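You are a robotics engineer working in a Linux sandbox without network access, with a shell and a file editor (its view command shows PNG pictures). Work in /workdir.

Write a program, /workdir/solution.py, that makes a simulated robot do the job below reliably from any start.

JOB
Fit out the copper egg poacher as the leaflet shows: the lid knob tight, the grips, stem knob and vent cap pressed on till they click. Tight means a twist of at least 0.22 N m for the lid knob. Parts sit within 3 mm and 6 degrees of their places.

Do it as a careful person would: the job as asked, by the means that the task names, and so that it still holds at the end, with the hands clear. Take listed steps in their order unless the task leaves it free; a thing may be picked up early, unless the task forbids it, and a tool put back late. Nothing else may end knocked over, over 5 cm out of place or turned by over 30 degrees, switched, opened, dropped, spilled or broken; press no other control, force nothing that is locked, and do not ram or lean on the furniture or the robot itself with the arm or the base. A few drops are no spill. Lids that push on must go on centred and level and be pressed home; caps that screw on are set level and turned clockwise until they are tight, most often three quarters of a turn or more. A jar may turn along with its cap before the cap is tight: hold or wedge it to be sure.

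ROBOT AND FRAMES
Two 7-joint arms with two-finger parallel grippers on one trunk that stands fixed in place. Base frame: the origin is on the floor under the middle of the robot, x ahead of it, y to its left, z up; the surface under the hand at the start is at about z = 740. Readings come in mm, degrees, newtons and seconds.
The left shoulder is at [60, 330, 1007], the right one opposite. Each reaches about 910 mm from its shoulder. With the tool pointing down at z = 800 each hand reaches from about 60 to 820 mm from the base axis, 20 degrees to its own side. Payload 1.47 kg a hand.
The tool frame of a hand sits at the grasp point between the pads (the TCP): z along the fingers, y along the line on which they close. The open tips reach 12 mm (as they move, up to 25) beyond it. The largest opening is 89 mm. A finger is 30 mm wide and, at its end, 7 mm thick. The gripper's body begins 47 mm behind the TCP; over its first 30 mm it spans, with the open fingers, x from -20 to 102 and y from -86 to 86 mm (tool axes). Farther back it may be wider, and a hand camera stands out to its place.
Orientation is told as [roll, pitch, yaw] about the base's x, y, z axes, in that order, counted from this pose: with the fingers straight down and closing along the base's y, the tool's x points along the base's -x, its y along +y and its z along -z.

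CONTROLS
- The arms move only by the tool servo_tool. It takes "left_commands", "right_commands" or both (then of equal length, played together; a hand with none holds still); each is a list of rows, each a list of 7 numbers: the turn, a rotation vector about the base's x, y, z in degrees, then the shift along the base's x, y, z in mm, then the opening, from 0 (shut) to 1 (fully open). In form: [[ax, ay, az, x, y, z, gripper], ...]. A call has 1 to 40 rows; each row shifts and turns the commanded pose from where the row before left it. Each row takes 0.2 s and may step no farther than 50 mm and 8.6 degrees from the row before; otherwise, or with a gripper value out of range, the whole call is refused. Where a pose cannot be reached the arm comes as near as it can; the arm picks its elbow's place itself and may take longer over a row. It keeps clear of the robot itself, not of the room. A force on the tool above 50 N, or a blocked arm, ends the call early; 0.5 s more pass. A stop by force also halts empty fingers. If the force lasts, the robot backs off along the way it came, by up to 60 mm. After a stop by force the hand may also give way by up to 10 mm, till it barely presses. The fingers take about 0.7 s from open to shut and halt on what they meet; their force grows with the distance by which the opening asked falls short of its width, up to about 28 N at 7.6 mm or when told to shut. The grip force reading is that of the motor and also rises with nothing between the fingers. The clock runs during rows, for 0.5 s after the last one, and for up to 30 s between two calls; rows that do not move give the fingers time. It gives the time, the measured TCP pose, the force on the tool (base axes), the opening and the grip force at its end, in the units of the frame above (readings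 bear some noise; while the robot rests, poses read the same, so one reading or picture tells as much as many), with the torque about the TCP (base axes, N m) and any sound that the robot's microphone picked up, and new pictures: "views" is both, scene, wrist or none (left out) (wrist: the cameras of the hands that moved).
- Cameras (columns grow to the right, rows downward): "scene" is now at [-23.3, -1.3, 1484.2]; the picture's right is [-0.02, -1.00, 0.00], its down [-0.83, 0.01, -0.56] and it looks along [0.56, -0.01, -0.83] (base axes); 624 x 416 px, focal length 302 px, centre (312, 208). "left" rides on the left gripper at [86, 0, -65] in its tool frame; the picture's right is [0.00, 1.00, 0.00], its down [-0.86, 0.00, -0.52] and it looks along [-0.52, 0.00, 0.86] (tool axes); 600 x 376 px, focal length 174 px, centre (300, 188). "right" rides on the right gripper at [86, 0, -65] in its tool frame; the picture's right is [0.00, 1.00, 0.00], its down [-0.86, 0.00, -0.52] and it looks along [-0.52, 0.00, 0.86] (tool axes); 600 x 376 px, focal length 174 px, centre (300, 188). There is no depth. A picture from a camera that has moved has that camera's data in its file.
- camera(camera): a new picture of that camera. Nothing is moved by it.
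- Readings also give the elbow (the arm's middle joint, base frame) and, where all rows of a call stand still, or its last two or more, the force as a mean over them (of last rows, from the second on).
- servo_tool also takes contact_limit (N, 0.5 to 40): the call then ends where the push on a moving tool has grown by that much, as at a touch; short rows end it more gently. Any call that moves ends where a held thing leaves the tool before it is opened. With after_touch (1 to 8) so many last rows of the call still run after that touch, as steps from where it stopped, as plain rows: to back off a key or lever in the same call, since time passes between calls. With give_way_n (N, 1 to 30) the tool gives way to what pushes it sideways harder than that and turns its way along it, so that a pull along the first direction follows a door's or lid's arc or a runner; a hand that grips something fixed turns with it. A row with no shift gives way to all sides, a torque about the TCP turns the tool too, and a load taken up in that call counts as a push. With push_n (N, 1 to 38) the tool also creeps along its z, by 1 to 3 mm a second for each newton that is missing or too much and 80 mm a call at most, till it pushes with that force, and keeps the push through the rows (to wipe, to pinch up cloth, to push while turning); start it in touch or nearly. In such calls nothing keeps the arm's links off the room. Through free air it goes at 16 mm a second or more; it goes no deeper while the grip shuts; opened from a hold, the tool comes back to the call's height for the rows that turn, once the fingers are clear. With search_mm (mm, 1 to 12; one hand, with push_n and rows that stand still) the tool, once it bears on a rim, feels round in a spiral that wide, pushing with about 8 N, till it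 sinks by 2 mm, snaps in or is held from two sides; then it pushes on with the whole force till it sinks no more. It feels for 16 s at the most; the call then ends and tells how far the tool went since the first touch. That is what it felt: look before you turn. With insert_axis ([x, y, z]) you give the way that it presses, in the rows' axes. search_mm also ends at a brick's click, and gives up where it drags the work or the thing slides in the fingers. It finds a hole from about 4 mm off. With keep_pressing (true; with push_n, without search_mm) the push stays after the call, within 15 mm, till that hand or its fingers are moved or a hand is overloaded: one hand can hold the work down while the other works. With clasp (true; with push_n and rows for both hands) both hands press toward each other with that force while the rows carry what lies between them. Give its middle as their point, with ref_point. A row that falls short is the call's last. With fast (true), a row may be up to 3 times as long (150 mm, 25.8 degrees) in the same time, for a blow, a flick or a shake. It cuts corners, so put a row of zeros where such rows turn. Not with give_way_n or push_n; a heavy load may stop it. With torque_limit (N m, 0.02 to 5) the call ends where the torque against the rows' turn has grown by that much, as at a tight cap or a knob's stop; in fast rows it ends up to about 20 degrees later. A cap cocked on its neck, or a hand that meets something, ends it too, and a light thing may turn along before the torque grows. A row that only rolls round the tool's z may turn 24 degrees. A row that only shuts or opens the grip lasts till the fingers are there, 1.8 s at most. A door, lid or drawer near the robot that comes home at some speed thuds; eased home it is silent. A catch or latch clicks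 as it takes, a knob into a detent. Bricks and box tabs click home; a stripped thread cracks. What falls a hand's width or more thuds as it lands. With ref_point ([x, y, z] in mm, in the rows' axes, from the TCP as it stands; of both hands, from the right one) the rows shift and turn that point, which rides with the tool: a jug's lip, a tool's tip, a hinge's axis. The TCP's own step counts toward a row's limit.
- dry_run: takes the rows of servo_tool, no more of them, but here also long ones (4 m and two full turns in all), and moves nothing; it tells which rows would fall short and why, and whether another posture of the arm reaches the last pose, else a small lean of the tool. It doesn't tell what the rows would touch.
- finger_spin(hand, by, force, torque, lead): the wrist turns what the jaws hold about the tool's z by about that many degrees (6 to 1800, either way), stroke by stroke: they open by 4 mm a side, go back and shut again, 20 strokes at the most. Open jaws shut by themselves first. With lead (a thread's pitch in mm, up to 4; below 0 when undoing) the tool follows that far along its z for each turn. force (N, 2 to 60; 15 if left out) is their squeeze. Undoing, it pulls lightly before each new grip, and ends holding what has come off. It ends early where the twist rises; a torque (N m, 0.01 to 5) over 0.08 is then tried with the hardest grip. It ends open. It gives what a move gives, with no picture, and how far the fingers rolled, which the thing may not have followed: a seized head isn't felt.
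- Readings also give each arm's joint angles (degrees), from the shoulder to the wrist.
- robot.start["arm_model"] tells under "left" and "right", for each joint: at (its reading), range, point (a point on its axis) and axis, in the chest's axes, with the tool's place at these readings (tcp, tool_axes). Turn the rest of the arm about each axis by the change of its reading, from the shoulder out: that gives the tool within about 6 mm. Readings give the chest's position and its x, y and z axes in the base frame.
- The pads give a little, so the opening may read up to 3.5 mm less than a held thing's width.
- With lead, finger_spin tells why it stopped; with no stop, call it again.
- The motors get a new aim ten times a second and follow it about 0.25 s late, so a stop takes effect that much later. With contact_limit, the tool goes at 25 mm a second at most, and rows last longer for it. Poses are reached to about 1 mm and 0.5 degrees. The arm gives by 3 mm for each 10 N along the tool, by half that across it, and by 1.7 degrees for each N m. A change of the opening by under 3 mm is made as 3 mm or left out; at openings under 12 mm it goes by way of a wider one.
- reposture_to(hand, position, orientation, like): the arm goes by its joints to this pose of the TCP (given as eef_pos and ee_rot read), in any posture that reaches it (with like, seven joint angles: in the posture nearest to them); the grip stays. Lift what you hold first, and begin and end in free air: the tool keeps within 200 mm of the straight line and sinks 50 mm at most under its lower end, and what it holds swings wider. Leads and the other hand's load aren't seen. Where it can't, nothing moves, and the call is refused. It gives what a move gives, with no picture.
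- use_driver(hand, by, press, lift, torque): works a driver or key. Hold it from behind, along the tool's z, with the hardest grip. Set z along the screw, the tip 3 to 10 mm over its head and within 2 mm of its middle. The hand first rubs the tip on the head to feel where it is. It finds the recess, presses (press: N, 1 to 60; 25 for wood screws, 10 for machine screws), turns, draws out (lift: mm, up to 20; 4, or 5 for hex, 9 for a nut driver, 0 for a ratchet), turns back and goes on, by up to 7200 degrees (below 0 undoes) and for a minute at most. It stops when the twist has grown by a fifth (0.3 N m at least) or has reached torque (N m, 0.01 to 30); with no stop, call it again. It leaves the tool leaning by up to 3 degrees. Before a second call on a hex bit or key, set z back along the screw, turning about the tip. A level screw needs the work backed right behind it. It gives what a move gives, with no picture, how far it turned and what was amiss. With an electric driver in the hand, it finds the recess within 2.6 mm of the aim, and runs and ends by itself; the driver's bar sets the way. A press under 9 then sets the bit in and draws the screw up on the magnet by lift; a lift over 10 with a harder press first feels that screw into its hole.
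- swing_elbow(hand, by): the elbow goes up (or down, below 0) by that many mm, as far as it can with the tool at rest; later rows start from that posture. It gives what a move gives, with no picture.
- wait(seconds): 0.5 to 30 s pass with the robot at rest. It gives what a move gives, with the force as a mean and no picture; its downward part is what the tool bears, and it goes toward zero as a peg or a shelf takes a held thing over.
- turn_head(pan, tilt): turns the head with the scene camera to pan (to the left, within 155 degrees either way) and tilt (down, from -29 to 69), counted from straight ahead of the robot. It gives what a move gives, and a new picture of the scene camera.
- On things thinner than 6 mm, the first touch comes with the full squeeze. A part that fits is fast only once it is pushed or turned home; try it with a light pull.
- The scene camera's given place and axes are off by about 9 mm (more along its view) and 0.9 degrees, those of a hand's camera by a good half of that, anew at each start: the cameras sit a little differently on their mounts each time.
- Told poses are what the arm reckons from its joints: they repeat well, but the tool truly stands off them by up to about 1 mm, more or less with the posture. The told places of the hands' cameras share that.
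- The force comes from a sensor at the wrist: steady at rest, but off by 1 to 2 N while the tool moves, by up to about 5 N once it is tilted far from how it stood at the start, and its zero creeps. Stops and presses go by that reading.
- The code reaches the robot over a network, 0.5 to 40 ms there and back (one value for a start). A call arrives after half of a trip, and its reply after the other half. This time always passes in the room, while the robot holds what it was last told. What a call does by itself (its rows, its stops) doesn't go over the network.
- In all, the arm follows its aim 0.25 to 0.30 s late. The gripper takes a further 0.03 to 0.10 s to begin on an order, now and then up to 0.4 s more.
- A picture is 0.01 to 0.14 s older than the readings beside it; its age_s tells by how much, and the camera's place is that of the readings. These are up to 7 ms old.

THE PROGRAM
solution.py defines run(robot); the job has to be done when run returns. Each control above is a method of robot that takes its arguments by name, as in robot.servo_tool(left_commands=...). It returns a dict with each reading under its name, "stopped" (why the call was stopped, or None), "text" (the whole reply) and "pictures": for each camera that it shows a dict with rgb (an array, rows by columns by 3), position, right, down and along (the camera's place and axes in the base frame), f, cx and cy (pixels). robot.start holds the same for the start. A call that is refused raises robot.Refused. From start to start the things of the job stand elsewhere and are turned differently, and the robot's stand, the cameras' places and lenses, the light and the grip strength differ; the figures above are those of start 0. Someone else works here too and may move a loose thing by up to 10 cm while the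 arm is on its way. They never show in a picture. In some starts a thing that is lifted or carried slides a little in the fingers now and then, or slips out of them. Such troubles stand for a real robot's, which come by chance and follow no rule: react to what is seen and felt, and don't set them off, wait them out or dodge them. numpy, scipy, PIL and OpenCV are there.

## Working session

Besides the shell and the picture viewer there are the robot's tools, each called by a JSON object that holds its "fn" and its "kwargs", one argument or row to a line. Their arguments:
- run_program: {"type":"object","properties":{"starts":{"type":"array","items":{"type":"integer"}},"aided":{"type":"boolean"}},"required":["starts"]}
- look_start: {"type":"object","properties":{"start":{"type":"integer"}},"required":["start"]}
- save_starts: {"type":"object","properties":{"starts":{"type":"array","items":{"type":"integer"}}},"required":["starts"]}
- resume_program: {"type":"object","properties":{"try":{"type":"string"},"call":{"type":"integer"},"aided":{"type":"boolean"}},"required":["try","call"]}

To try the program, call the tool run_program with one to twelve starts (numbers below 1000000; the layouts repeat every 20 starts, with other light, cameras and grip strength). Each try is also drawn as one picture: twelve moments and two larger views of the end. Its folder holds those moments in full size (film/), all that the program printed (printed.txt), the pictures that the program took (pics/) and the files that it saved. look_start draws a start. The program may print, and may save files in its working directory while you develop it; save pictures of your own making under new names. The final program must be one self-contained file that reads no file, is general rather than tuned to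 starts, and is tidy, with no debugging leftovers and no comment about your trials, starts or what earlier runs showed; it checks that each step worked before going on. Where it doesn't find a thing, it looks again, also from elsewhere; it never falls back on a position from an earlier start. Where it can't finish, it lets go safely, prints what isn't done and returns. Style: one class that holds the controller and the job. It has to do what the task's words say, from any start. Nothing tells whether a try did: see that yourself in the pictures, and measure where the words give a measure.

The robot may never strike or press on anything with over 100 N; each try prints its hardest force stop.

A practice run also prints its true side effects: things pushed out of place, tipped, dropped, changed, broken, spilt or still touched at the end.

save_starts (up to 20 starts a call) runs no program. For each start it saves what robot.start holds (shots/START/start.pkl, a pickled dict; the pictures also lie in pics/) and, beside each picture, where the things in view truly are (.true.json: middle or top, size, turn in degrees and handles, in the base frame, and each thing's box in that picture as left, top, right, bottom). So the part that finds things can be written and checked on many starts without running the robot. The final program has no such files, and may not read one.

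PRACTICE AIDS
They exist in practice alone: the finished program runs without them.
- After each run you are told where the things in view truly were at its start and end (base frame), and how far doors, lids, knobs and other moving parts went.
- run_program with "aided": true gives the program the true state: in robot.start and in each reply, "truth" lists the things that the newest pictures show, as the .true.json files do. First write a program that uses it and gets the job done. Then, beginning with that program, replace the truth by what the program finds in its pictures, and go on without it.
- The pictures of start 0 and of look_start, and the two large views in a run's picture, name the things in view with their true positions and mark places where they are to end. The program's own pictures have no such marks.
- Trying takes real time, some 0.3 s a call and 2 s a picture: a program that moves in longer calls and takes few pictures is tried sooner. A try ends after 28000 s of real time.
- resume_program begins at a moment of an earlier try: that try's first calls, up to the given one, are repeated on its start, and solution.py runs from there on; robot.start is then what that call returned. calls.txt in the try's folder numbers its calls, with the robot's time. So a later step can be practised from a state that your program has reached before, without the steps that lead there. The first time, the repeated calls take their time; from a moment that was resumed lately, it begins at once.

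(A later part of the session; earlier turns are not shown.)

```bash
cd /workdir && cat src/20_vision.py src/30_survey.py
```

```text
    # ------------------------------------------------------------------ pictures

    def snap(self, camera):
        return self.develop(camera, self.robot.camera(camera=camera)["pictures"][camera])

    def develop(self, camera, picture):
        """A picture with its camera, its colours against the table's, and the part that the hand hides."""
        left, _, right = np.linalg.svd([picture["right"], picture["down"], picture["along"]])
        view = Record(camera=camera, rgb=picture["rgb"].astype(np.float32), f=picture["f"], axes=left @ right,
                      origin=np.array(picture["position"], float),
                      centre=np.array([picture["cx"], picture["cy"]]) - 0.5)
        view.open = np.ones(view.rgb.shape[:2], np.uint8)
        if camera in SIDES:
            self.mask_hand(view)
        logs = np.log(cv2.GaussianBlur(view.rgb, (0, 0), 0.7) + 8)
        pixels, seen = self.pixels(view, box(range(150, 900, 10), range(-600, 600, 10), [TABLE]))
        samples = logs[tuple(pixels[seen].round().astype(int).T[::-1])]
        bluish = samples[(samples[:, 2] - samples[:, 0] > 0.13) & (samples[:, 2] - samples[:, 1] > 0.05)]
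        if len(bluish) >= 60 or camera not in self.table_colour:
            self.table_colour[camera] = np.median(np.c_[bluish[:, ::2] - bluish[:, 1:2], bluish[:, 1]], 0)
        red, blue, light = (logs[..., 0] - logs[..., 1], logs[..., 2] - logs[..., 1], logs[..., 1])
        red, blue, light = (values - float(usual) for values, usual in zip((red, blue, light), self.table_colour[camera]))
        warm = red - blue
        vivid = ramp(warm, 0.6, 0.9)
        hue = np.degrees(np.arctan2(-blue - 0.1, red - 0.1))
        grey = ramp(warm, 0.08, 0.24) * (1 - vivid)
        view.colours = {
            "light": light,
            "table": 1 - ramp(np.maximum(np.abs(warm + 0.03) - 0.03, np.abs(red + blue)), 0.1, 0.22),
            "grey": grey,
            "cream": ramp(-blue, 0.08, 0.33) * (1 - vivid),
            "black": np.maximum(0.5 * grey, ramp(light, -0.4, -1.1)) * ramp(warm, 0.7, 0.45),
            "steel": 1 - vivid,
            "white": ramp(warm, 0.08, 0.24) * ramp(light, 0.0, 0.35),
            "blue": ramp(-warm, 0.15, 0.5),
            "red": vivid * ramp(hue, 30, 18),
            "copper": vivid * ramp(hue, 15, 27) * ramp(hue, 66, 56),
            "yellow": vivid * ramp(hue, 52, 64),
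        }
        return view

    def mask_hand(self, view):
        hand = view.camera
        half, tip = self.width(hand) / 2, fingertip(self.width(hand))
        pieces = [piece * [1, side, 1] for side in (-1, 1) for piece in (
            box((-15, 15), (half, half + 13), (tip, tip - 38)),
            np.vstack([box((-18, 18), (half - 2, half + 22), [tip - 34]), box((-22, 22), (5, half + 44), [-50])]))]
        if self.held[hand] is not None:
            pieces.append(self.held[hand].outline)
        margin = 3 if self.mounts[hand].any() else 18
        for piece in pieces:
            hull = cv2.convexHull(self.project(view, self.tcp(hand) + piece @ self.axes(hand).T).astype(np.int32))
            cv2.fillConvexPoly(view.open, hull, 0)
            cv2.polylines(view.open, [hull], True, 0, 2 * margin)

    def lens(self, view, change=()):
        """Where a camera truly is and how it is turned, given how it sits on its mount and a change of that."""
        mount = self.mounts[view.camera] + np.pad(change, (0, 6 - len(change)))
        return view.origin + mount[:3] @ view.axes, cv2.Rodrigues(np.radians(mount[3:]))[0] @ view.axes

    def project(self, view, points, change=()):
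        origin, axes = self.lens(view, change)
        local = (points - origin) @ axes.T
        return view.centre + view.f * local[..., :2] / np.maximum(local[..., 2:], 1.0)

    def under(self, view, pixels):
        """The points of the table's plane that these pixels show."""
        origin, axes = self.lens(view)
        rays = (pixels - view.centre) / view.f @ axes[:2] + axes[2]
        return origin + rays * (TABLE - origin[2]) / np.minimum(rays[..., 2:], -0.1)

    def pixels(self, view, points):
        """Where points fall in a picture, and which of them it shows, at not too flat an angle."""
        pixels, rays = self.project(view, points), view.origin - points
        return pixels, self.shown(view.open, pixels) & (rays[..., 2] > 0.48 * np.linalg.norm(rays, axis=-1))

    @staticmethod
    def shown(mask, pixels):
        corner = np.array(mask.shape[::-1]) - 4
        columns, rows = np.moveaxis(np.clip(pixels, 0, corner).astype(int), -1, 0)
        return np.all((pixels > 3) & (pixels < corner), -1) & (mask[rows, columns] > 0)

    @staticmethod
    def sample(image, pixels):
        return map_coordinates(image, [pixels[..., 1], pixels[..., 0]], order=1, mode="nearest")

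    # --------------------------------------------------------------- model fitting

    def trace(self, view, shape, pose, others=()):
        """Points round a shape's outline in a picture: in its own frame, in pixels, and their normals."""
        corners = self.project(view, placed(shape.points, pose))
        hull = cv2.convexHull(corners.astype(np.float32), returnPoints=False)[:, 0]
        sides = corners[np.roll(hull, -1)] - corners[hull]
        lengths = np.maximum(np.linalg.norm(sides, axis=1), 1e-9)
        along = np.linspace(0, lengths.sum(), int(np.clip(lengths.sum() / 1.5, 16, 240)), endpoint=False)
        side = np.searchsorted(np.cumsum(lengths), along, side="right")
        share = ((along - np.cumsum(lengths)[side]) / lengths[side] + 1)[:, None]
        points = shape.points[hull[side]] * (1 - share) + shape.points[np.roll(hull, -1)[side]] * share
        pixels, keep = self.pixels(view, placed(points, pose))
        normals = (sides / lengths[:, None])[side] @ [[0, -1], [1, 0]]
        for other in others:
            if other is not shape and other.colour == shape.colour and not (other.hole or shape.hole):
                cover = cv2.convexHull(self.project(view, placed(other.points, pose)).astype(np.float32))[:, 0]
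                outward = (np.roll(cover, -1, 0) - cover) @ [[0, -1], [1, 0]]
                outward /= np.maximum(np.linalg.norm(outward, axis=1), 1e-9)[:, None]
                keep &= (pixels @ outward.T - (cover * outward).sum(1)).max(1) > 1.0
        return points[keep], pixels[keep], normals[keep] * (-1 if shape.hole else 1)

    def match(self, view, shapes, pose, window):
        """Pairs the outlines of a thing with the nearest edges in a picture."""
        offsets = np.arange(-window - 3, window + 3.01, 0.25)
        pairs, sought = [(np.zeros((0, 3)), np.zeros((0, 2)), np.zeros((0, 2)))], 0
        for shape in shapes:
            points, pixels, normals = self.trace(view, shape, pose, shapes)
            if not len(points):
                continue
            across = pixels[:, None] + offsets[:, None] * normals[:, None]
            profile = np.stack([self.sample(view.rgb[..., c], across) for c in range(3)], -1)
            slope = 4 * gaussian_filter1d(profile, 2.5, axis=1, order=1)
            each = np.arange(len(points))
            if shape.colour is None:
                steep = np.linalg.norm(slope, axis=-1) * (np.abs(offsets) <= window)
                good = steep.max(1) > 3
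            else:
                fall = -4 * gaussian_filter1d(self.sample(view.colours[shape.colour], across), 3, axis=1, order=1)
                border = 12 + fall[:, 12:-12].argmax(1)
                good = fall[each, border] > 0.12
                contrast = profile[each, border + 8] - profile[each, border - 5]
                steep = np.maximum(np.einsum("ijc,ic->ij", slope, contrast), 0)
                steep[np.abs(offsets - offsets[border][:, None]) > 2] = 0
            peak = np.clip(steep.argmax(1), 1, len(offsets) - 2)
            before, top, after = (steep[each, peak + k] for k in (-1, 0, 1))
            good &= (before > 0) & (after > 0)
            offset = offsets[peak] + 0.125 * (before - after) / np.minimum(before - 2 * top + after, -1e-6)
            pairs.append((points[good], normals[good], (pixels + offset[:, None] * normals)[good]))
            sought += len(points)
        points, normals, edges = (np.vstack(column) for column in zip(*pairs))
        return Record(view=view, points=points, normals=normals, edges=edges, sought=sought)

    def misfit(self, match, pose, change=()):
        return ((self.project(match.view, placed(match.points, pose), change) - match.edges) * match.normals).sum(1)

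    def fit(self, views, shapes, pose, windows=(4, 2, 1.5), free=(1, 1, 0, 1), align=False):
        """Moves a thing's model onto its edges; gives the pose and the share of the outline that bears it out.

        With align, pictures from opposite sides are also brought to agree, by a shift of the camera on its mount.
        """
        pose, size = np.array(pose, float), len(pose)
        free = np.r_[np.pad(free, (0, size - len(free))), [align and len(views) > 1] * 3].astype(float)
        origins, score = [view.origin for view in views], 0.0
        for window in windows:
            matches = [self.match(view, shapes, pose, window) for view in views]
            if sum(len(match.points) for match in matches) < 8:
                score = 0.0
                break
            change, left = best_change(
                lambda change: np.concatenate([self.misfit(match, pose + (free * change)[:size], (free * change)[size:])
                                               for match in matches]),
                [0.05, 0.05, 0.15] + [0.05] * (size - 3) + [0.5, 0.5, 1.0], 0.2 * window)
            pose = pose + (free * change)[:size]
            for view in views:
                view.origin = view.origin + (free * change)[size:] @ view.axes
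            score = np.sum(np.abs(left) < 0.8) / max(sum(match.sought for match in matches), 16)
        if score < 0.4 or np.linalg.norm(views[0].origin - origins[0]) > 7:
            for view, origin in zip(views, origins):
                view.origin = origin
            return pose, min(score, 0.4)
        return pose, score

    def find_turn(self, views, what, pose):
        """Tries all turns of a thing for the one at which its signs stand out best."""
        colour, strong, weak = what.signs
        yaws = np.arange(0.0, what.period, 3.0)
        points = np.array([placed(np.vstack([strong, weak]), np.r_[pose[:3], yaw]) for yaw in yaws])
        evidence = np.zeros(len(yaws))
        for view in views:
            pixels, seen = self.pixels(view, points)
            values = self.sample(view.colours[colour], pixels) * seen
            means = [values[:, part].sum(1) / np.maximum(seen[:, part].sum(1), 1)
                     for part in (slice(len(strong)), slice(len(strong), None))]
            evidence += (means[0] - means[1]) * seen.mean(1) ** 2
        return np.r_[pose[:3], yaws[evidence.argmax()]]

    def locate(self, views, what, pose, lift=False, align=False):
        """The pose of a thing that lies about there, turned any way."""
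        windows = (9, 4, 2, 1.5) if what.spot[2] > 50 else (5, 3, 2, 1.5)
        if what.body:
            pose, score = self.fit(views, what.body, pose, windows[:2], (1, 1, lift, 0), align)
            if score < 0.25:
                return pose, score
            windows = windows[1:]
        if what.period:
            pose = self.find_turn(views, what, pose)
        return self.fit(views, what.body + what.marks, pose, windows, (1, 1, lift, what.period > 0), align)

    # ----------------------------------------------------------------- detection

    def on_table(self, points, inset=0.0):
        offset = points[..., :2] - self.table.centre
        return np.all(np.abs(offset @ self.table.axes.T) < self.table.half - inset, -1)

    @staticmethod
    def overlap(thing, place):
        posts = placed(thing.kind.posts[:, :3], thing.pose)
        return bool(np.any(np.hypot(*(posts[:, :2] - place[:2]).T) < thing.kind.posts[:, 3] + 4))

    def spots(self, view, what, level):
        """Places where a patch of a thing's colour and size stands alone against the table."""
        height, *radii = what.spot
        cell = radii[-1] / 7
        reach = np.abs(self.table.axes.T) @ self.table.half + radii[-1]
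        low, high = self.table.centre - reach, self.table.centre + reach
        if view.camera in SIDES:
            span = 1.3 * (view.origin[2] - TABLE) + 60
            low, high = np.maximum(low, view.origin[:2] - span), np.minimum(high, view.origin[:2] + span)
        columns, rows = (np.arange(a, max(b, a + 20 * cell), cell) for a, b in zip(low, high))
        origin, axes = self.lens(view)
        lens = np.array([[view.f, 0, view.centre[0]], [0, view.f, view.centre[1]], [0, 0, 1]])
        plane = np.c_[[cell, 0, 0], [0, cell, 0], np.r_[low, level + height] - origin]
        plan = cv2.warpPerspective(view.colours[what.colour] * view.open, lens @ axes @ plane,
                                   (len(columns), len(rows)), flags=cv2.INTER_LINEAR | cv2.WARP_INVERSE_MAP)
        distance = cell * np.hypot(*np.mgrid[-7:8, -7:8])
        inner, outer = ((distance >= a) & (distance <= b) for a, b in (radii[:2], radii[2:]))
        score = cv2.GaussianBlur(cv2.filter2D(plan, -1, inner / inner.sum() - outer / outer.sum()), (0, 0), 0.7)
        peaks = np.argwhere((score > 0.3) & (score == cv2.dilate(score, np.ones((7, 7), np.uint8))))
        found = []
        for row, column in sorted(peaks.tolist(), key=lambda peak: -score[peak[0], peak[1]]):
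            place = np.array([columns[column], rows[row], level, 0.0])
            pixels, seen = self.pixels(view, placed(rings((radii[2], height), (radii[3], height), count=24), place))
            if (self.on_table(place, 5) and seen.mean() > 0.55 and (place[:3] - origin) @ axes[2] > 0
                    and self.sample(view.colours["table"], pixels[seen]).mean() > 0.35):
                found.append(place)
        return found[:what.count + 5]

    def detect(self, view, kinds=KINDS, known=(), level=TABLE):
        """Sightings of the things that a picture shows, other than the known ones."""
        found = []
        for what in kinds:
            for spot in self.spots(view, what, level):
                if any(self.overlap(other, spot) for other in (*known, *(f for f in found if f.score > 0.75))):
                    continue
                inside = self.project(view, placed(rings((what.spot[2] * 0.8, what.spot[0]), count=24), spot))
                darker, lighter = np.percentile(self.sample(view.colours["light"], inside), [25, 75])
                if what.colour == "black" and darker > -0.35 or what is CUP and lighter < -0.5:
                    continue
                pose, score = self.locate([view], what, spot, lift=True)
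                if score > 0.55 and apart(pose, spot) < what.spot[2] + 8 and abs(pose[2] - level) < 30:
                    eye, middle = self.lens(view)[0], pose[:3] + what.spot[0] * UP
                    ray = (middle - eye) / (middle - eye)[2]
                    found.append(Record(kind=what, score=score, view=view, apparent=pose,
                                        pose=pose + np.r_[ray * (level - pose[2]), 0]))
        return self.sift(sorted(found, key=lambda seen: -seen.score - seen.kind.spot[2] / 400))

    def sift(self, candidates, known=()):
        """Leaves out each thing that would share its room with a known or an earlier one."""
        kept = []
        for thing in candidates:
            if not any(self.overlap(other, thing.pose) or self.overlap(thing, other.pose) for other in (*known, *kept)):
                kept.append(thing)
        return kept

    def gather(self, sightings, known=()):
        """Makes things of the sightings that agree, the best attested first."""
        things = []
        for seen in sorted(sightings, key=lambda seen: -seen.score):
            same = [thing for thing in things if thing.kind is seen.kind and apart(thing.pose, seen.pose) < 36]
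            if not same:
                same = [Record(kind=seen.kind, pose=seen.pose.copy(), base=None, sightings=[],
                               shapes=seen.kind.body + seen.kind.marks)]
                things += same
            thing = min(same, key=lambda thing: apart(thing.pose, seen.pose))
            thing.sightings.append(seen)
            thing.pose[:2] = np.mean([seen.pose[:2] for seen in thing.sightings], 0)
        things.sort(key=lambda thing: -sum((seen.score - 0.4) ** 2 for seen in thing.sightings))
        return self.sift(things, known)

    def find_table(self, view):
        """The table's top, as the rectangle round the largest patch of its colour."""
        patch = cv2.morphologyEx(((view.colours["table"] > 0.5) & (view.colours["light"] > -0.6)).astype(np.uint8),
                                 cv2.MORPH_OPEN, np.ones((7, 7), np.uint8))
        contour = max(cv2.findContours(patch, cv2.RETR_EXTERNAL, cv2.CHAIN_APPROX_SIMPLE)[0], key=cv2.contourArea)
        centre, size, angle = cv2.minAreaRect(self.under(view, contour[:, 0])[:, :2].astype(np.float32))
        self.table = Record(centre=np.array(centre), half=np.array(size) / 2,
                            axes=np.array([heading(angle)[:2], heading(angle + 90)[:2]]))

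    def find_leaflet(self, view):
        """The middle of the leaflet's foot, and the way that it leans."""
        shares = np.linspace(0, 1, 10, endpoint=False)[:, None, None]
        border = (SHEET + shares * (np.roll(SHEET, -1, 0) - SHEET)).reshape(-1, 3) - SHEET.mean(0)
        white = cv2.GaussianBlur(view.colours["white"], (0, 0), 2)
        feet = box(range(350, 1150, 14), range(-500, 500, 16), [TABLE])
        feet = feet[self.on_table(feet)]
        tries = []
        for yaw in range(-40, 41, 5):
            inner, outer = (self.project(view, feet[:, None] + placed(SHEET.mean(0) + scale * border, [0, 0, 0, yaw]))
                            for scale in (0.92, 1.1))
            score = (self.sample(white, inner) - self.sample(white, outer)).mean(1)
            tries.append((score.max(), yaw, score.argmax()))
        score, yaw, foot = max(tries)
        if score > 0.3:
            self.leaflet, _ = self.fit([view], [outline("white", SHEET)], np.r_[feet[foot], yaw], (6, 4, 2))

    def calibrate(self, camera, things, things_move):
        """Finds how a camera sits on its mount, from the things that its pictures show."""
        places = np.array([thing.pose * [1, 1, 1, 0] for thing in things])
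        sightings = [(k, thing.kind.body or thing.kind.marks, seen)
                     for k, thing in enumerate(things) for seen in thing.sightings]
        poses = [seen.apparent for _, _, seen in sightings]

        def moved(change):
            shifts = things_move * np.pad(change[6:].reshape(-1, 2), ((0, 0), (0, 2)))
            return [places[k] + shifts[k] + [0, 0, 0, seen.apparent[3]] for k, _, seen in sightings], shifts

        for scale in (2.0, 0.6, 0.3, 0.3):
            matches = [self.match(seen.view, shapes, pose, 1.5 if scale > 1 else 2.5)
                       for (_, shapes, seen), pose in zip(sightings, poses)]
            change, left = best_change(
                lambda change: np.concatenate([self.misfit(match, pose, change[:6])
                                               for match, pose in zip(matches, moved(change)[0])]),
                [0.1] * 3 + [1.0] * 3 + [0.02] * 2 * len(things), scale)
            poses, shifts = moved(change)
            self.mounts[camera], places = self.mounts[camera] + change[:6], places + shifts
        return np.median(np.abs(left))

    # ---------------------------------------------------------------- the layout

    def loose(self, what=None):
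        """The parts that lie about."""
        return [thing for thing in self.things if thing.base is None and thing.kind is not PAN
                and (what is None or thing.kind is what)]

    def fitted(self, what):
        return [thing for thing in self.things if thing.kind is what and (thing.base is not None or what is PAN)]

    def assembly(self):
        return without(self.things, *self.loose())

    def anchor(self):
        """What shows best where the poacher stands: its lid once that is on, else the pan."""
        return next(iter(self.fitted(LID) + self.fitted(PAN)), None)

    def relocate(self, thing, pose):
        """Notes a thing's new pose; what is fitted to it goes along."""
        thing.pose = pose
        for other in self.things:
            if other.base is thing:
                self.relocate(other, within(pose, other.local))

    def relocate_poacher(self, pose):
        """Notes the anchor's new pose for the whole poacher."""
        anchor, pan = self.anchor(), self.fitted(PAN)[0]
        if anchor is pan:
            pose = np.r_[pose[:3], pan.pose[3] + wrap(pose[3] - pan.pose[3], 180)]
        self.relocate(pan, within(pose, relative(anchor.pose, pan.pose)))

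    def in_sight(self, views, thing):
        """The views that show a thing from near by."""
        points = placed(rings((thing.kind.spot[2], thing.kind.spot[0]), count=12), thing.pose)
        return [view for view in views if self.pixels(view, points)[1].mean() > 0.7
                and apart(view.origin, thing.pose) < 1.2 * (view.origin[2] - TABLE) + 40]

    def review(self, views):
        """Brings the layout up to date with some pictures; gives the things that aren't where they were."""
        anchor = self.anchor()
        missed, confirmed = [], []
        for thing in self.loose() + [anchor] * (anchor is not None):
            showing = self.in_sight(views, thing)
            if showing:
                pose, score = self.fit(showing, thing.shapes, thing.pose)
                (confirmed if score > 0.45 else missed).append(thing)
                if score > 0.45 and len(showing) > 1 and thing is not anchor:
                    thing.pose = pose
        if not without([anchor], *missed):
            level = anchor.pose[2]
            for new in self.gather([seen for view in views for seen in self.detect(view, [anchor.kind], level=level)]):
                pose, score = self.locate([seen.view for seen in new.sightings], anchor.kind, new.pose)
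                if score > 0.5:
                    self.relocate_poacher(pose)
                    break
        known = without(self.things, *without(missed, anchor))
        for new in self.gather([seen for view in views for seen in self.detect(view, known=known)], known):
            new.pose, score = self.locate([seen.view for seen in new.sightings], new.kind, new.pose)
            if score < (0.5 if len(new.sightings) > 1 else 0.7):
                continue
            if sum(thing.kind is new.kind for thing in self.things) == new.kind.count:
                doubtful = without(self.loose(new.kind), *confirmed)
                if not doubtful or len(new.sightings) == 1 and len(without(doubtful, *missed)) == len(doubtful):
                    continue
                gone = min(doubtful, key=lambda thing: apart(thing.pose, new.pose) + 200 * len(without([thing], *missed)))
                self.things = without(self.things, gone)
            new.sightings = []
            self.things.append(new)
            confirmed.append(new)
        return missed

    def tour(self, hand, middle):
        """Pictures of a hand's half of the table and of its middle, from all sides."""
        side, shoulder, views = SIDES[hand], self.arms[hand].point[0], []
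        for offset, height, turns in (((-70, 290 * side), 1000, (-135, -45, 45, 135)), ((-30, 0), 930, (120, 0, -120))):
            azimuth = bearing(middle + offset - shoulder[:2])
            place = shoulder + np.clip(apart(middle + offset, shoulder), 300, 640) * heading(azimuth)
            for turn in turns:
                self.travel(hand, np.r_[place[:2], height], azimuth + 180 + side * turn)
                views.append(self.snap(hand))
        return views

    def survey(self):
        """Looks over the whole table with all cameras, and calibrates those that aren't yet."""
        for hand in SIDES:
            self.park(hand)
        scene = self.snap("scene")
        self.find_table(scene)
        self.find_leaflet(scene)
        sightings = self.detect(scene)
        middle = next((seen.pose[:2] for seen in sightings if seen.kind is PAN), self.table.centre - [80, 0])
        for hand in SIDES:
            self.set_opening(hand, FULL_OPEN)
            views = self.tour(hand, middle)
            self.park(hand)
            if not self.mounts[hand].any():
                things = self.gather([seen for view in views for seen in self.detect(view) if seen.score > 0.65])
                things = [thing for thing in things if len(thing.sightings) > 1]
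                if not things:
                    raise RuntimeError(f"the {hand} hand's camera shows nothing of the poacher")
                self.calibrate(hand, things, things_move=True)
            self.things = without(self.things, *without(self.review(views), self.anchor()))
        if not self.mounts["scene"].any():
            for thing in self.things:
                thing.sightings = [seen for seen in sightings if seen.kind is thing.kind and seen.score > 0.65
                                   and apart(seen.pose, thing.pose) < 50][:1]
            self.calibrate("scene", [thing for thing in self.things if thing.sightings], things_move=False)
            self.find_table(scene)
            self.find_leaflet(scene)

    def stands(self, hand, target, last_yaw):
        """Sets of poses from which a hand's camera looks at a point from near by, the nearest sets first."""
        shoulder = self.arms[hand].point[0]
        for aside, above in itertools.product((0, 40, 80), range(75, 200, 20)):
            stands = []
            for turn in range(0, 360, 30):
                yaw, reach = last_yaw + turn, apart(target, shoulder)
                reach = np.clip(reach + np.clip((NEAREST + FARTHEST) / 2 - reach, -aside, aside), NEAREST, FARTHEST)
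                place = np.r_[(shoulder + reach * heading(bearing(target - shoulder)))[:2], target[2] + above]
                ray = (target - place + 86 * heading(yaw)) / (above + 65)
                joints = self.posture(hand, place, yaw, roll_limit=170)
                if (joints is not None and -0.05 < ray @ heading(yaw) < 0.8 and abs(ray @ heading(yaw + 90)) < 0.8
                        and self.clearance(hand, joints) > 14):
                    stands.append(Record(place=place, yaw=yaw, ray=ray, roll=joints[6], detour=abs(wrap(turn)),
                                         cost=above / 400 + aside / 150))
            yield stands
            if len(stands) > 8:
                return

    def look(self, hand, target, last_yaw=0.0, count=2):
        """Pictures of a point from sides as far apart as can be."""
        def merit(chosen):
            spread = min(np.linalg.norm(a.ray - b.ray) for a, b in itertools.combinations(chosen, 2))
            return spread - chosen[0].cost - min(stand.detour for stand in chosen) / 600

        choices = [chosen for stands in self.stands(hand, target, last_yaw)
                   for chosen in itertools.combinations(stands, min(count, max(len(stands), 2)))]
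        if not choices:
            raise RuntimeError(f"the {hand} hand can't get a look at {np.round(target)}")
        chosen = sorted(max(choices, key=merit), key=lambda stand: stand.roll)
        views = []
        for stand in chosen[::1 if chosen[0].detour > chosen[-1].detour else -1]:
            self.travel(hand, stand.place, stand.yaw)
            views.append(self.snap(hand))
        return views
```

```bash
cd /workdir && cat src/35_hunt.py src/40_plan.py
```

```text
    # -------------------------------------------------------------- fallen parts

    def unexplained(self, view, colour):
        """How much of a colour each pixel shows that neither the leaflet nor a known thing accounts for."""
        pixels = np.moveaxis(np.indices(view.open.shape)[::-1], 0, -1)
        mask = view.open * self.on_table(self.under(view, pixels), 6)
        pieces = [placed(shape.points, thing.pose) for thing in self.things for shape in thing.kind.solid
                  if colour in (shape.colour, thing.kind.colour)]
        if self.leaflet is not None:
            pieces.append(placed(SHEET, self.leaflet))
        origin, axes = self.lens(view)
        for piece in pieces:
            if ((piece - origin) @ axes[2]).max() > 20:
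                hull = cv2.convexHull(np.clip(self.project(view, piece), -9999, 9999).astype(np.int32))
                cv2.fillConvexPoly(mask, hull, 0)
                cv2.polylines(mask, [hull], True, 0, 3)
        return view.colours[colour] * mask

    def leads(self, views, what):
        """Places on the table or on the poacher where pictures agree on a stray patch of a part's colour."""
        size, colour = what.spot[2], what.solid[what is LID].colour
        cell = np.clip(size / 2, 4, 12)
        points = box(np.arange(100, 1000, cell), np.arange(-750, 750, cell), TABLE + np.arange(6, size + 14, cell))
        for pan in self.fitted(PAN):
            around = np.arange(-140, 140, cell)
            points = np.vstack([points, pan.pose[:3] + box(around, around, np.arange(6, 110, cell))])
        points = points[self.on_table(points)]
        votes, voters = np.zeros(len(points)), np.full(len(points), 1.5)
        for view in views:
            pixels, seen = self.pixels(view, points)
            blur = 0.45 * size * view.f / (view.origin[2] - TABLE + 20)
            stray = self.unexplained(view, colour)
            patch = (cv2.GaussianBlur(stray - 0.3 * view.colours["table"], (0, 0), blur)
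                     - 0.7 * cv2.GaussianBlur(stray, (0, 0), 3 * blur))
            votes[seen] += self.sample(patch, pixels[seen])
            voters += seen
        votes, found = votes / voters - (points[:, 2] - TABLE) / 5000, []
        while len(found) < 4 and votes.max() > 0.01:
            found.append(np.r_[points[votes.argmax()], votes.max()])
            votes[np.linalg.norm(points - found[-1][:3], axis=1) < size + 16] = 0
        return found

    def edge_evidence(self, view, shapes, centres, turns, blur):
        """How well a picture's edges bear out each of many guesses of a part's middle and axes."""
        origin, axes = self.lens(view)
        blur = max(0.8, blur * view.f / np.linalg.norm(centres[0] - origin))
        middles, turned = ((centres - origin) @ axes.T).astype(np.float32), (axes @ turns).astype(np.float32)
        ways = rings((1, 0), count=16)[:, :2].astype(np.float32)
        slopes, total, length = {}, 0.0, 0.0
        for colour in {"light", *(shape.colour for shape in shapes if shape.colour)}:
            down, right = np.gradient(cv2.GaussianBlur(view.colours[colour].astype(np.float32), (0, 0), blur))
            slopes[colour] = (right + 1j * down) * np.float32(2.5 * blur) * view.open
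        steps = slopes["light"] ** 2 / (np.abs(slopes["light"]) ** 2 + 0.08 ** 2)
        for shape in shapes:
            local = turned @ shape.points[::3 if len(shape.points) > 24 else 1].T.astype(np.float32) + middles[..., None]
            corners = view.f * local[:, :2] / np.maximum(local[:, 2:], 1)
            corners = np.take_along_axis(corners[:, 0] + 1j * corners[:, 1], (ways @ corners).argmax(2), 1)
            sides = np.roll(corners, -1, 1) - corners
            lengths = np.abs(sides) + 1e-6
            against = 1j * sides.conj() / lengths
            for share in (0.2, 0.8):
                pixels = corners + share * sides
                at = tuple(np.clip(part + centre + 0.5, 0, size - 1).astype(int) for part, centre, size
                           in zip((pixels.imag, pixels.real), view.centre[::-1], view.open.shape))
                edge = 0.35 * (steps[at] * against ** 2).real
                if shape.colour:
                    edge += np.clip((slopes[shape.colour][at] * against).real * (1 if shape.hole else -1), -0.2, 0.7)
                total, length = total + (edge * lengths).sum(1), length + lengths.sum(1)
        return total / length

    def guesses(self, views, what, lead):
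        """Breeds guesses of how a part lies near a place; gives the best unlike ones, with each view's evidence."""
        chance, pivot, size = np.random.default_rng(0), what.spot[0] * UP, what.spot[2]
        shapes = [outline(shape.colour, shape.points - pivot, shape.hole) for shape in what.solid]
        extremes, flat = np.vstack([shape.points[::3] for shape in shapes]), what in (RACK, LID)
        others = np.array([UP] + [placed(pivot, thing.pose) for thing in self.things if thing.kind is what])

        def jolts(count, angle):
            return Rotation.from_rotvec(chance.normal(0, math.radians(angle), (count, 3))).as_matrix()

        def twists(count):
            return Rotation.from_rotvec(chance.uniform(0, 2 * math.pi, (count, 1)) * UP).as_matrix()

        count = 16000 if size > 20 else 4000
        centres = lead + chance.normal(0, min(0.35 * size, 16), (count, 3))
        turns = jolts(count, 18 if flat else 120) @ twists(count)
        for quota, spread in zip(np.geomspace(5, 25, 11), np.geomspace(min(0.12 * size, 6), 0.03 * min(size, 25), 11)):
            evidence = np.array([self.edge_evidence(view, shapes, centres, turns, spread) for view in views])
            sunk = TABLE - 1.5 - centres[:, 2] - (turns[:, 2] @ extremes.T).min(1)
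            taken = np.linalg.norm(centres[:, None] - others, axis=2).min(1) < 0.8 * size
            order = np.argsort(np.maximum(sunk, 0) / 50 + taken - evidence.mean(0))[:1500]
            ways = (turns[order, :, 2] * (8 if flat else 1.8)).round() @ [1, 50, 2500]
            ranks = np.tril(ways[:, None] == ways).sum(1)
            found = [(tilted_pose(centres[k] - turns[k] @ pivot, turns[k]), evidence[:, k])
                     for k in order[ranks == 1][:6]]
            best = order[ranks <= quota][:200]
            parents = np.r_[best, np.repeat(best, 8)]
            centres, turns, children = centres[parents], turns[parents], len(parents) - len(best)
            centres[-children:] += chance.normal(0, 0.9 * spread, (children, 3))
            turns[-children:] = jolts(children, 60 * spread / size) @ turns[-children:]
            turns[-children::4] = turns[-children::4] @ twists(children // 4)
        return found

    def settle(self, views, what, pose):
        """Fits a part's model, turned freely, to its edges."""
        axes, pivot = attitude(pose), what.spot[0] * UP
        shapes = [outline(None if what.colour == "grey" else shape.colour, (shape.points - pivot) @ axes.T, shape.hole)
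                  for shape in what.solid]
        found, score = self.fit(views, shapes, np.r_[placed(pivot, pose), 0, 0, 0], (2.5, 2, 1.5, 1.5), [1] * 6)
        axes = attitude(found) @ axes
        pose = tilted_pose(found[:3] - axes @ pivot, axes)
        if what.period == 360:
            turns = np.array([attitude(pose + [0, 0, 0, turn, 0, 0]) for turn in range(0, 360, 2)])
            evidence = sum(self.edge_evidence(view, what.solid[-1:], np.tile(pose[:3], (180, 1)), turns, 0.7)
                           for view in views)
            pose[3] += 2 * np.argmax(evidence - gaussian_filter1d(evidence, 8, mode="wrap"))
        return pose, score

    def bore_evidence(self, views, what, pose):
        """Above zero where pictures show dark holes in what would be a part's underside, below where they don't."""
        total = 0.0
        for view, bore in itertools.product(views, what.bores):
            ray = view.origin - pose[:3]
            facing = -attitude(pose)[:, 2] @ ray / np.linalg.norm(ray)
            hole, face = (self.project(view, placed(rings((radius, 0), at=bore, count=12), pose)) for radius in (1, 5.5))
            if facing > 0.3 and self.shown(view.open, face).all():
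                contrast = np.median(self.sample(view.colours["light"], face)) - self.sample(view.colours["light"], hole).mean()
                total += facing * (min(contrast, 0.5) - 0.15)
        return total

    def identify(self, views, what, lead):
        """The pose of a part that lies any way near a place, and the share of its outline that bears it out."""
        found = []
        for pose, evidence in self.guesses(views, what, lead):
            showing = [view for view, share in zip(views, evidence) if share >= 0.4 * evidence.max()] or views
            found.append((*self.settle(showing, what, pose), evidence.mean(), showing))
        pose, score, evidence, showing = max(found, key=lambda each: each[1] + 2 * each[2])
        flipped = tilted_pose(placed(what.solid[0].points[:, 2].max() * UP, pose), attitude(pose) * [-1, 1, -1])
        if (self.bore_evidence(showing, what, flipped) > self.bore_evidence(showing, what, pose)
                or what is COLLAR and tilt_of(pose) > 90):
            pose = self.settle(showing, what, flipped)[0]
        self.dbg = evidence, len(showing), self.bore_evidence(showing, what, pose), self.bore_evidence(showing, what, tilted_pose(placed(what.solid[0].points[:, 2].max() * UP, pose), attitude(pose) * [-1, 1, -1]))
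        return pose, score
    # ------------------------------------------------------------------ planning

    def within_reach(self, hand, points):
        distance = np.linalg.norm(np.asarray(points)[..., :2] - self.arms[hand].point[0][:2], axis=-1)
        return (distance > NEAREST) & (distance < FARTHEST)

    def grasp(self, hand, thing, hold, yaw, pitch=0.0, pose=None):
        """A way to take hold of a thing, or None if the hand can't get there."""
        pose = thing.pose if pose is None else pose
        width, tips = hold.width, hold.tips
        lean = abs(math.sin(math.radians(pitch)))
        pad = [-7 * np.sign(pitch), 0, fingertip(width)]
        place = placed(hold.point, pose) + 8 * lean * UP - tool_axes(yaw, pitch) @ pad
        over = place + (thing.kind.posts[:, 2].max() - tips + 12 + 15 * lean) * UP
        joints = self.posture(hand, place, yaw, pitch)
        if joints is None or self.posture(hand, over, yaw, pitch) is None:
            return None
        if (place + tool_axes(yaw, pitch) @ [102, 0, -47])[2] < TABLE + 15:
            return None
        skip = [thing] + (self.assembly() if thing.base is not None else [])
        for opening in (width + 14, width + 7):
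            gap = self.clearance(hand, joints, opening, skip)
            if gap > 3:
                return Record(hand=hand, thing=thing, width=width, yaw=yaw, pitch=pitch, place=place,
                              over=over, opening=opening, hold=hold, roll=joints[6],
                              cost=-min(gap, 20) - opening + width + abs(pitch) + abs(joints[6]) / 60
                              + apart(place, self.arms[hand].point[0]) / 50)
        return None

    def grasps(self, hand, thing, holds, pitches=(0.0,), pose=None):
        """All ways for a hand to take hold of a thing, the best first."""
        pose = thing.pose if pose is None else pose
        if apart(pose, self.arms[hand].point[0]) > 900:
            return []
        found = [self.grasp(hand, thing, hold, yaw, pitch, pose) for hold in holds for pitch in pitches
                 for yaw in (range(0, 360, 30) if hold.turn is None else pose[3] + hold.turn + np.array([0, 180]))]
        return sorted((grasp for grasp in found if grasp is not None), key=lambda grasp: grasp.cost)

    def open_places(self, task):
        """The places of a step that are still empty, in the frame of their base."""
        if task.kind is LID:
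            pan = self.fitted(PAN)[0].pose
            return [max(task.places, key=lambda place: heading(pan[3] + place[3]) @ [-1, -1, 0])]
        return [place for place in task.places if all(apart(place, part.local) > 20 for part in self.fitted(task.kind))]

    def settings(self, hand, task, place, turn):
        """The ways to fit a part that is held with this turn against the hand."""
        base = self.fitted(task.base)[0]
        goal, width = within(base.pose, place), task.holds[0].width
        seat = placed(task.holds[0].point, goal) + fingertip(width) * UP
        skip = [thing for thing in self.assembly() if task.kind is not VENT_CAP or thing.kind is not LID_KNOB]
        options = []
        for yaw in goal[3] - turn + np.arange(0, 360, task.kind.period or 30):
            joints = self.posture(hand, seat, yaw)
            if joints is not None and self.posture(hand, seat + (task.entry + 14) * UP, yaw) is not None:
                gap = self.clearance(hand, joints, width + 8, skip)
                if gap > 3:
                    options.append(Record(place=place, yaw=yaw, roll=joints[6],
                                          cost=abs(joints[6]) / 60 - min(gap, 20)
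                                          + apart(seat, self.arms[hand].point[0]) / 50))
        return options

    def plan(self, task, things, hands=SIDES, pose=None):
        """The best way to take one of these parts straight to a place, or None."""
        plans, known = [], {}
        for thing in things:
            for hand in hands:
                for grasp in self.grasps(hand, thing, task.holds[:1], pose=pose):
                    turn = ((thing.pose if pose is None else pose)[3] - grasp.yaw) * (task.kind.period > 0)
                    if (hand, turn) not in known:
                        known[hand, turn] = [option for place in self.open_places(task)
                                             for option in self.settings(hand, task, place, turn)]
                    plans += [Record(grasp=grasp, place=option.place, yaw=option.yaw,
                                     cost=grasp.cost + option.cost + abs(option.roll - grasp.roll) / 12)
                              for option in known[hand, turn]]
        return min(plans, key=lambda plan: plan.cost, default=None)

    def free_spots(self, thing, near, keep_out=None):
        """Places on the table with room for a part and for the fingers, the nearest first."""
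        radius = thing.kind.spot[3]
        spots = box(range(200, 760, 15), range(-520, 521, 15), [TABLE])
        spots = spots[self.on_table(spots, radius + 25)]
        gaps = self.room(spots, [thing]) - radius
        if keep_out is not None:
            reserved = np.linalg.norm(spots[:, None, :2] - keep_out[:, :2], axis=2) - keep_out[:, 3]
            gaps = np.minimum(gaps, reserved.min(1) - radius)
        cost = np.linalg.norm(spots[:, :2] - near[:2], axis=1) - 6 * np.minimum(gaps, 45)
        return spots[gaps > 6][np.argsort(cost[gaps > 6])]

    def landing(self, grasp, turn, near, keep_out=None, onward=True):
        """A free spot to set down a part held in this way, from where it can be fitted."""
        thing, task = grasp.thing, STEP_OF[grasp.thing.kind.name]
        spots = self.free_spots(thing, near, keep_out)
        handy = self.within_reach(grasp.hand, spots)
        if onward:
            goals = [within(self.fitted(task.base)[0].pose, place) for place in self.open_places(task)]
            handy &= np.any([self.within_reach(hand, spots) & self.within_reach(hand, goals).any() for hand in SIDES], 0)
        tried = []
        for spot in spots[handy]:
            if len(tried) == 12:
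                break
            if any(apart(spot, other) < 40 for other in tried):
                continue
            tried.append(spot)
            for yaw in grasp.yaw + np.array([0, 45, -45, 90, -90, 135, -135, 180]):
                pose = np.r_[spot, yaw + turn]
                there = self.grasp(grasp.hand, thing, grasp.hold, yaw, grasp.pitch, pose)
                if there is not None and (not onward or self.plan(task, [thing], pose=pose) is not None):
                    there.pose = pose
                    return there
        return None

    def plan_shift(self, things, hands=SIDES, keep_out=None):
        """A way to shift one of these parts to a better spot: a grasp and a landing, or None."""
        for pitches in ((0,), (-12, 12), (-24, 24), (-34, 34)):
            grasps = [grasp for thing in things for hand in hands
                      for grasp in self.grasps(hand, thing, STEP_OF[thing.kind.name].holds, pitches)]
            for grasp in sorted(grasps, key=lambda grasp: grasp.cost)[:4]:
                pose = grasp.thing.pose
                landing = self.landing(grasp, pose[3] - grasp.yaw, pose, keep_out, onward=keep_out is None)
                if landing is not None:
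                    return grasp, landing
        return None

    def handy(self, pan):
        """Whether both hands reach the middle of a pan that stands there, and one or the other all of it."""
        places = placed([(LUG, 0, 0), (-LUG, 0, 0), (VENT, 0, 0), (-VENT, 0, 0), *HOLES], pan)
        return (all(self.within_reach(hand, pan) for hand in SIDES)
                and np.any([self.within_reach(hand, places) for hand in SIDES], 0).all())

    def plan_slide(self):
        """The easiest way to slide the pan within reach by a lug, with the parts that are in its way."""
        pan, options = self.fitted(PAN)[0], []
        loose = self.loose()
        for change in np.c_[box(range(-260, 161, 20), range(-200, 201, 20), [0]).repeat(5, 0),
                            np.tile([0, 45, -45, 90, -90], 22 * 21)]:
            goal = pan.pose + change
            if not (all(self.handy(goal + [dx, 0, 0, 0]) for dx in (-15, 15)) and self.on_table(goal, 140)):
                continue
            poses = pan.pose + np.linspace(0, 1, 9)[:, None] * change
            swept = np.vstack([np.c_[placed(PAN.posts[:, :3], pose), PAN.posts[:, 3]] for pose in poses])
            if (self.room(swept[:, :3] * [1, 1, 0] + (TABLE + 50) * UP, self.things) - swept[:, 3]).min() < 0:
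                continue
            in_way = [thing for thing in loose if (np.linalg.norm(swept[:, :2] - thing.pose[:2], axis=1)
                                                   - swept[:, 3]).min() < thing.kind.spot[3] + 6]
            options.append(Record(poses=poses, swept=swept, in_way=in_way,
                                  cost=math.hypot(*change[:2]) + abs(change[3]) / 2 + 120 * len(in_way)))
        for option in sorted(options, key=lambda option: option.cost)[:40]:
            for hand in SIDES:
                for lug in STEP_OF[GRIP.name].places:
                    gripped = all(apart(lug, place) > 1 for place in self.open_places(STEP_OF[GRIP.name]))
                    width, tips = (56.2, LUG_TOP + 2) if gripped else (47.0, LUG_TOP - 10)
                    for turn in (0, 180):
                        local = np.array([lug[0] * 1.03, 0, tips + fingertip(width), turn])
                        path = [within(pose, local) for pose in option.poses]
                        postures = [self.posture(hand, pose[:3], pose[3]) for pose in path]
                        if (all(joints is not None for joints in postures)
                                and np.ptp([joints[6] for joints in postures]) < 160
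                                and all(self.clearance(hand, joints, width + 14, self.assembly() + option.in_way) > 4
                                        for joints in postures)):
                            return Record(hand=hand, width=width, local=local, **vars(option))
        return None
```

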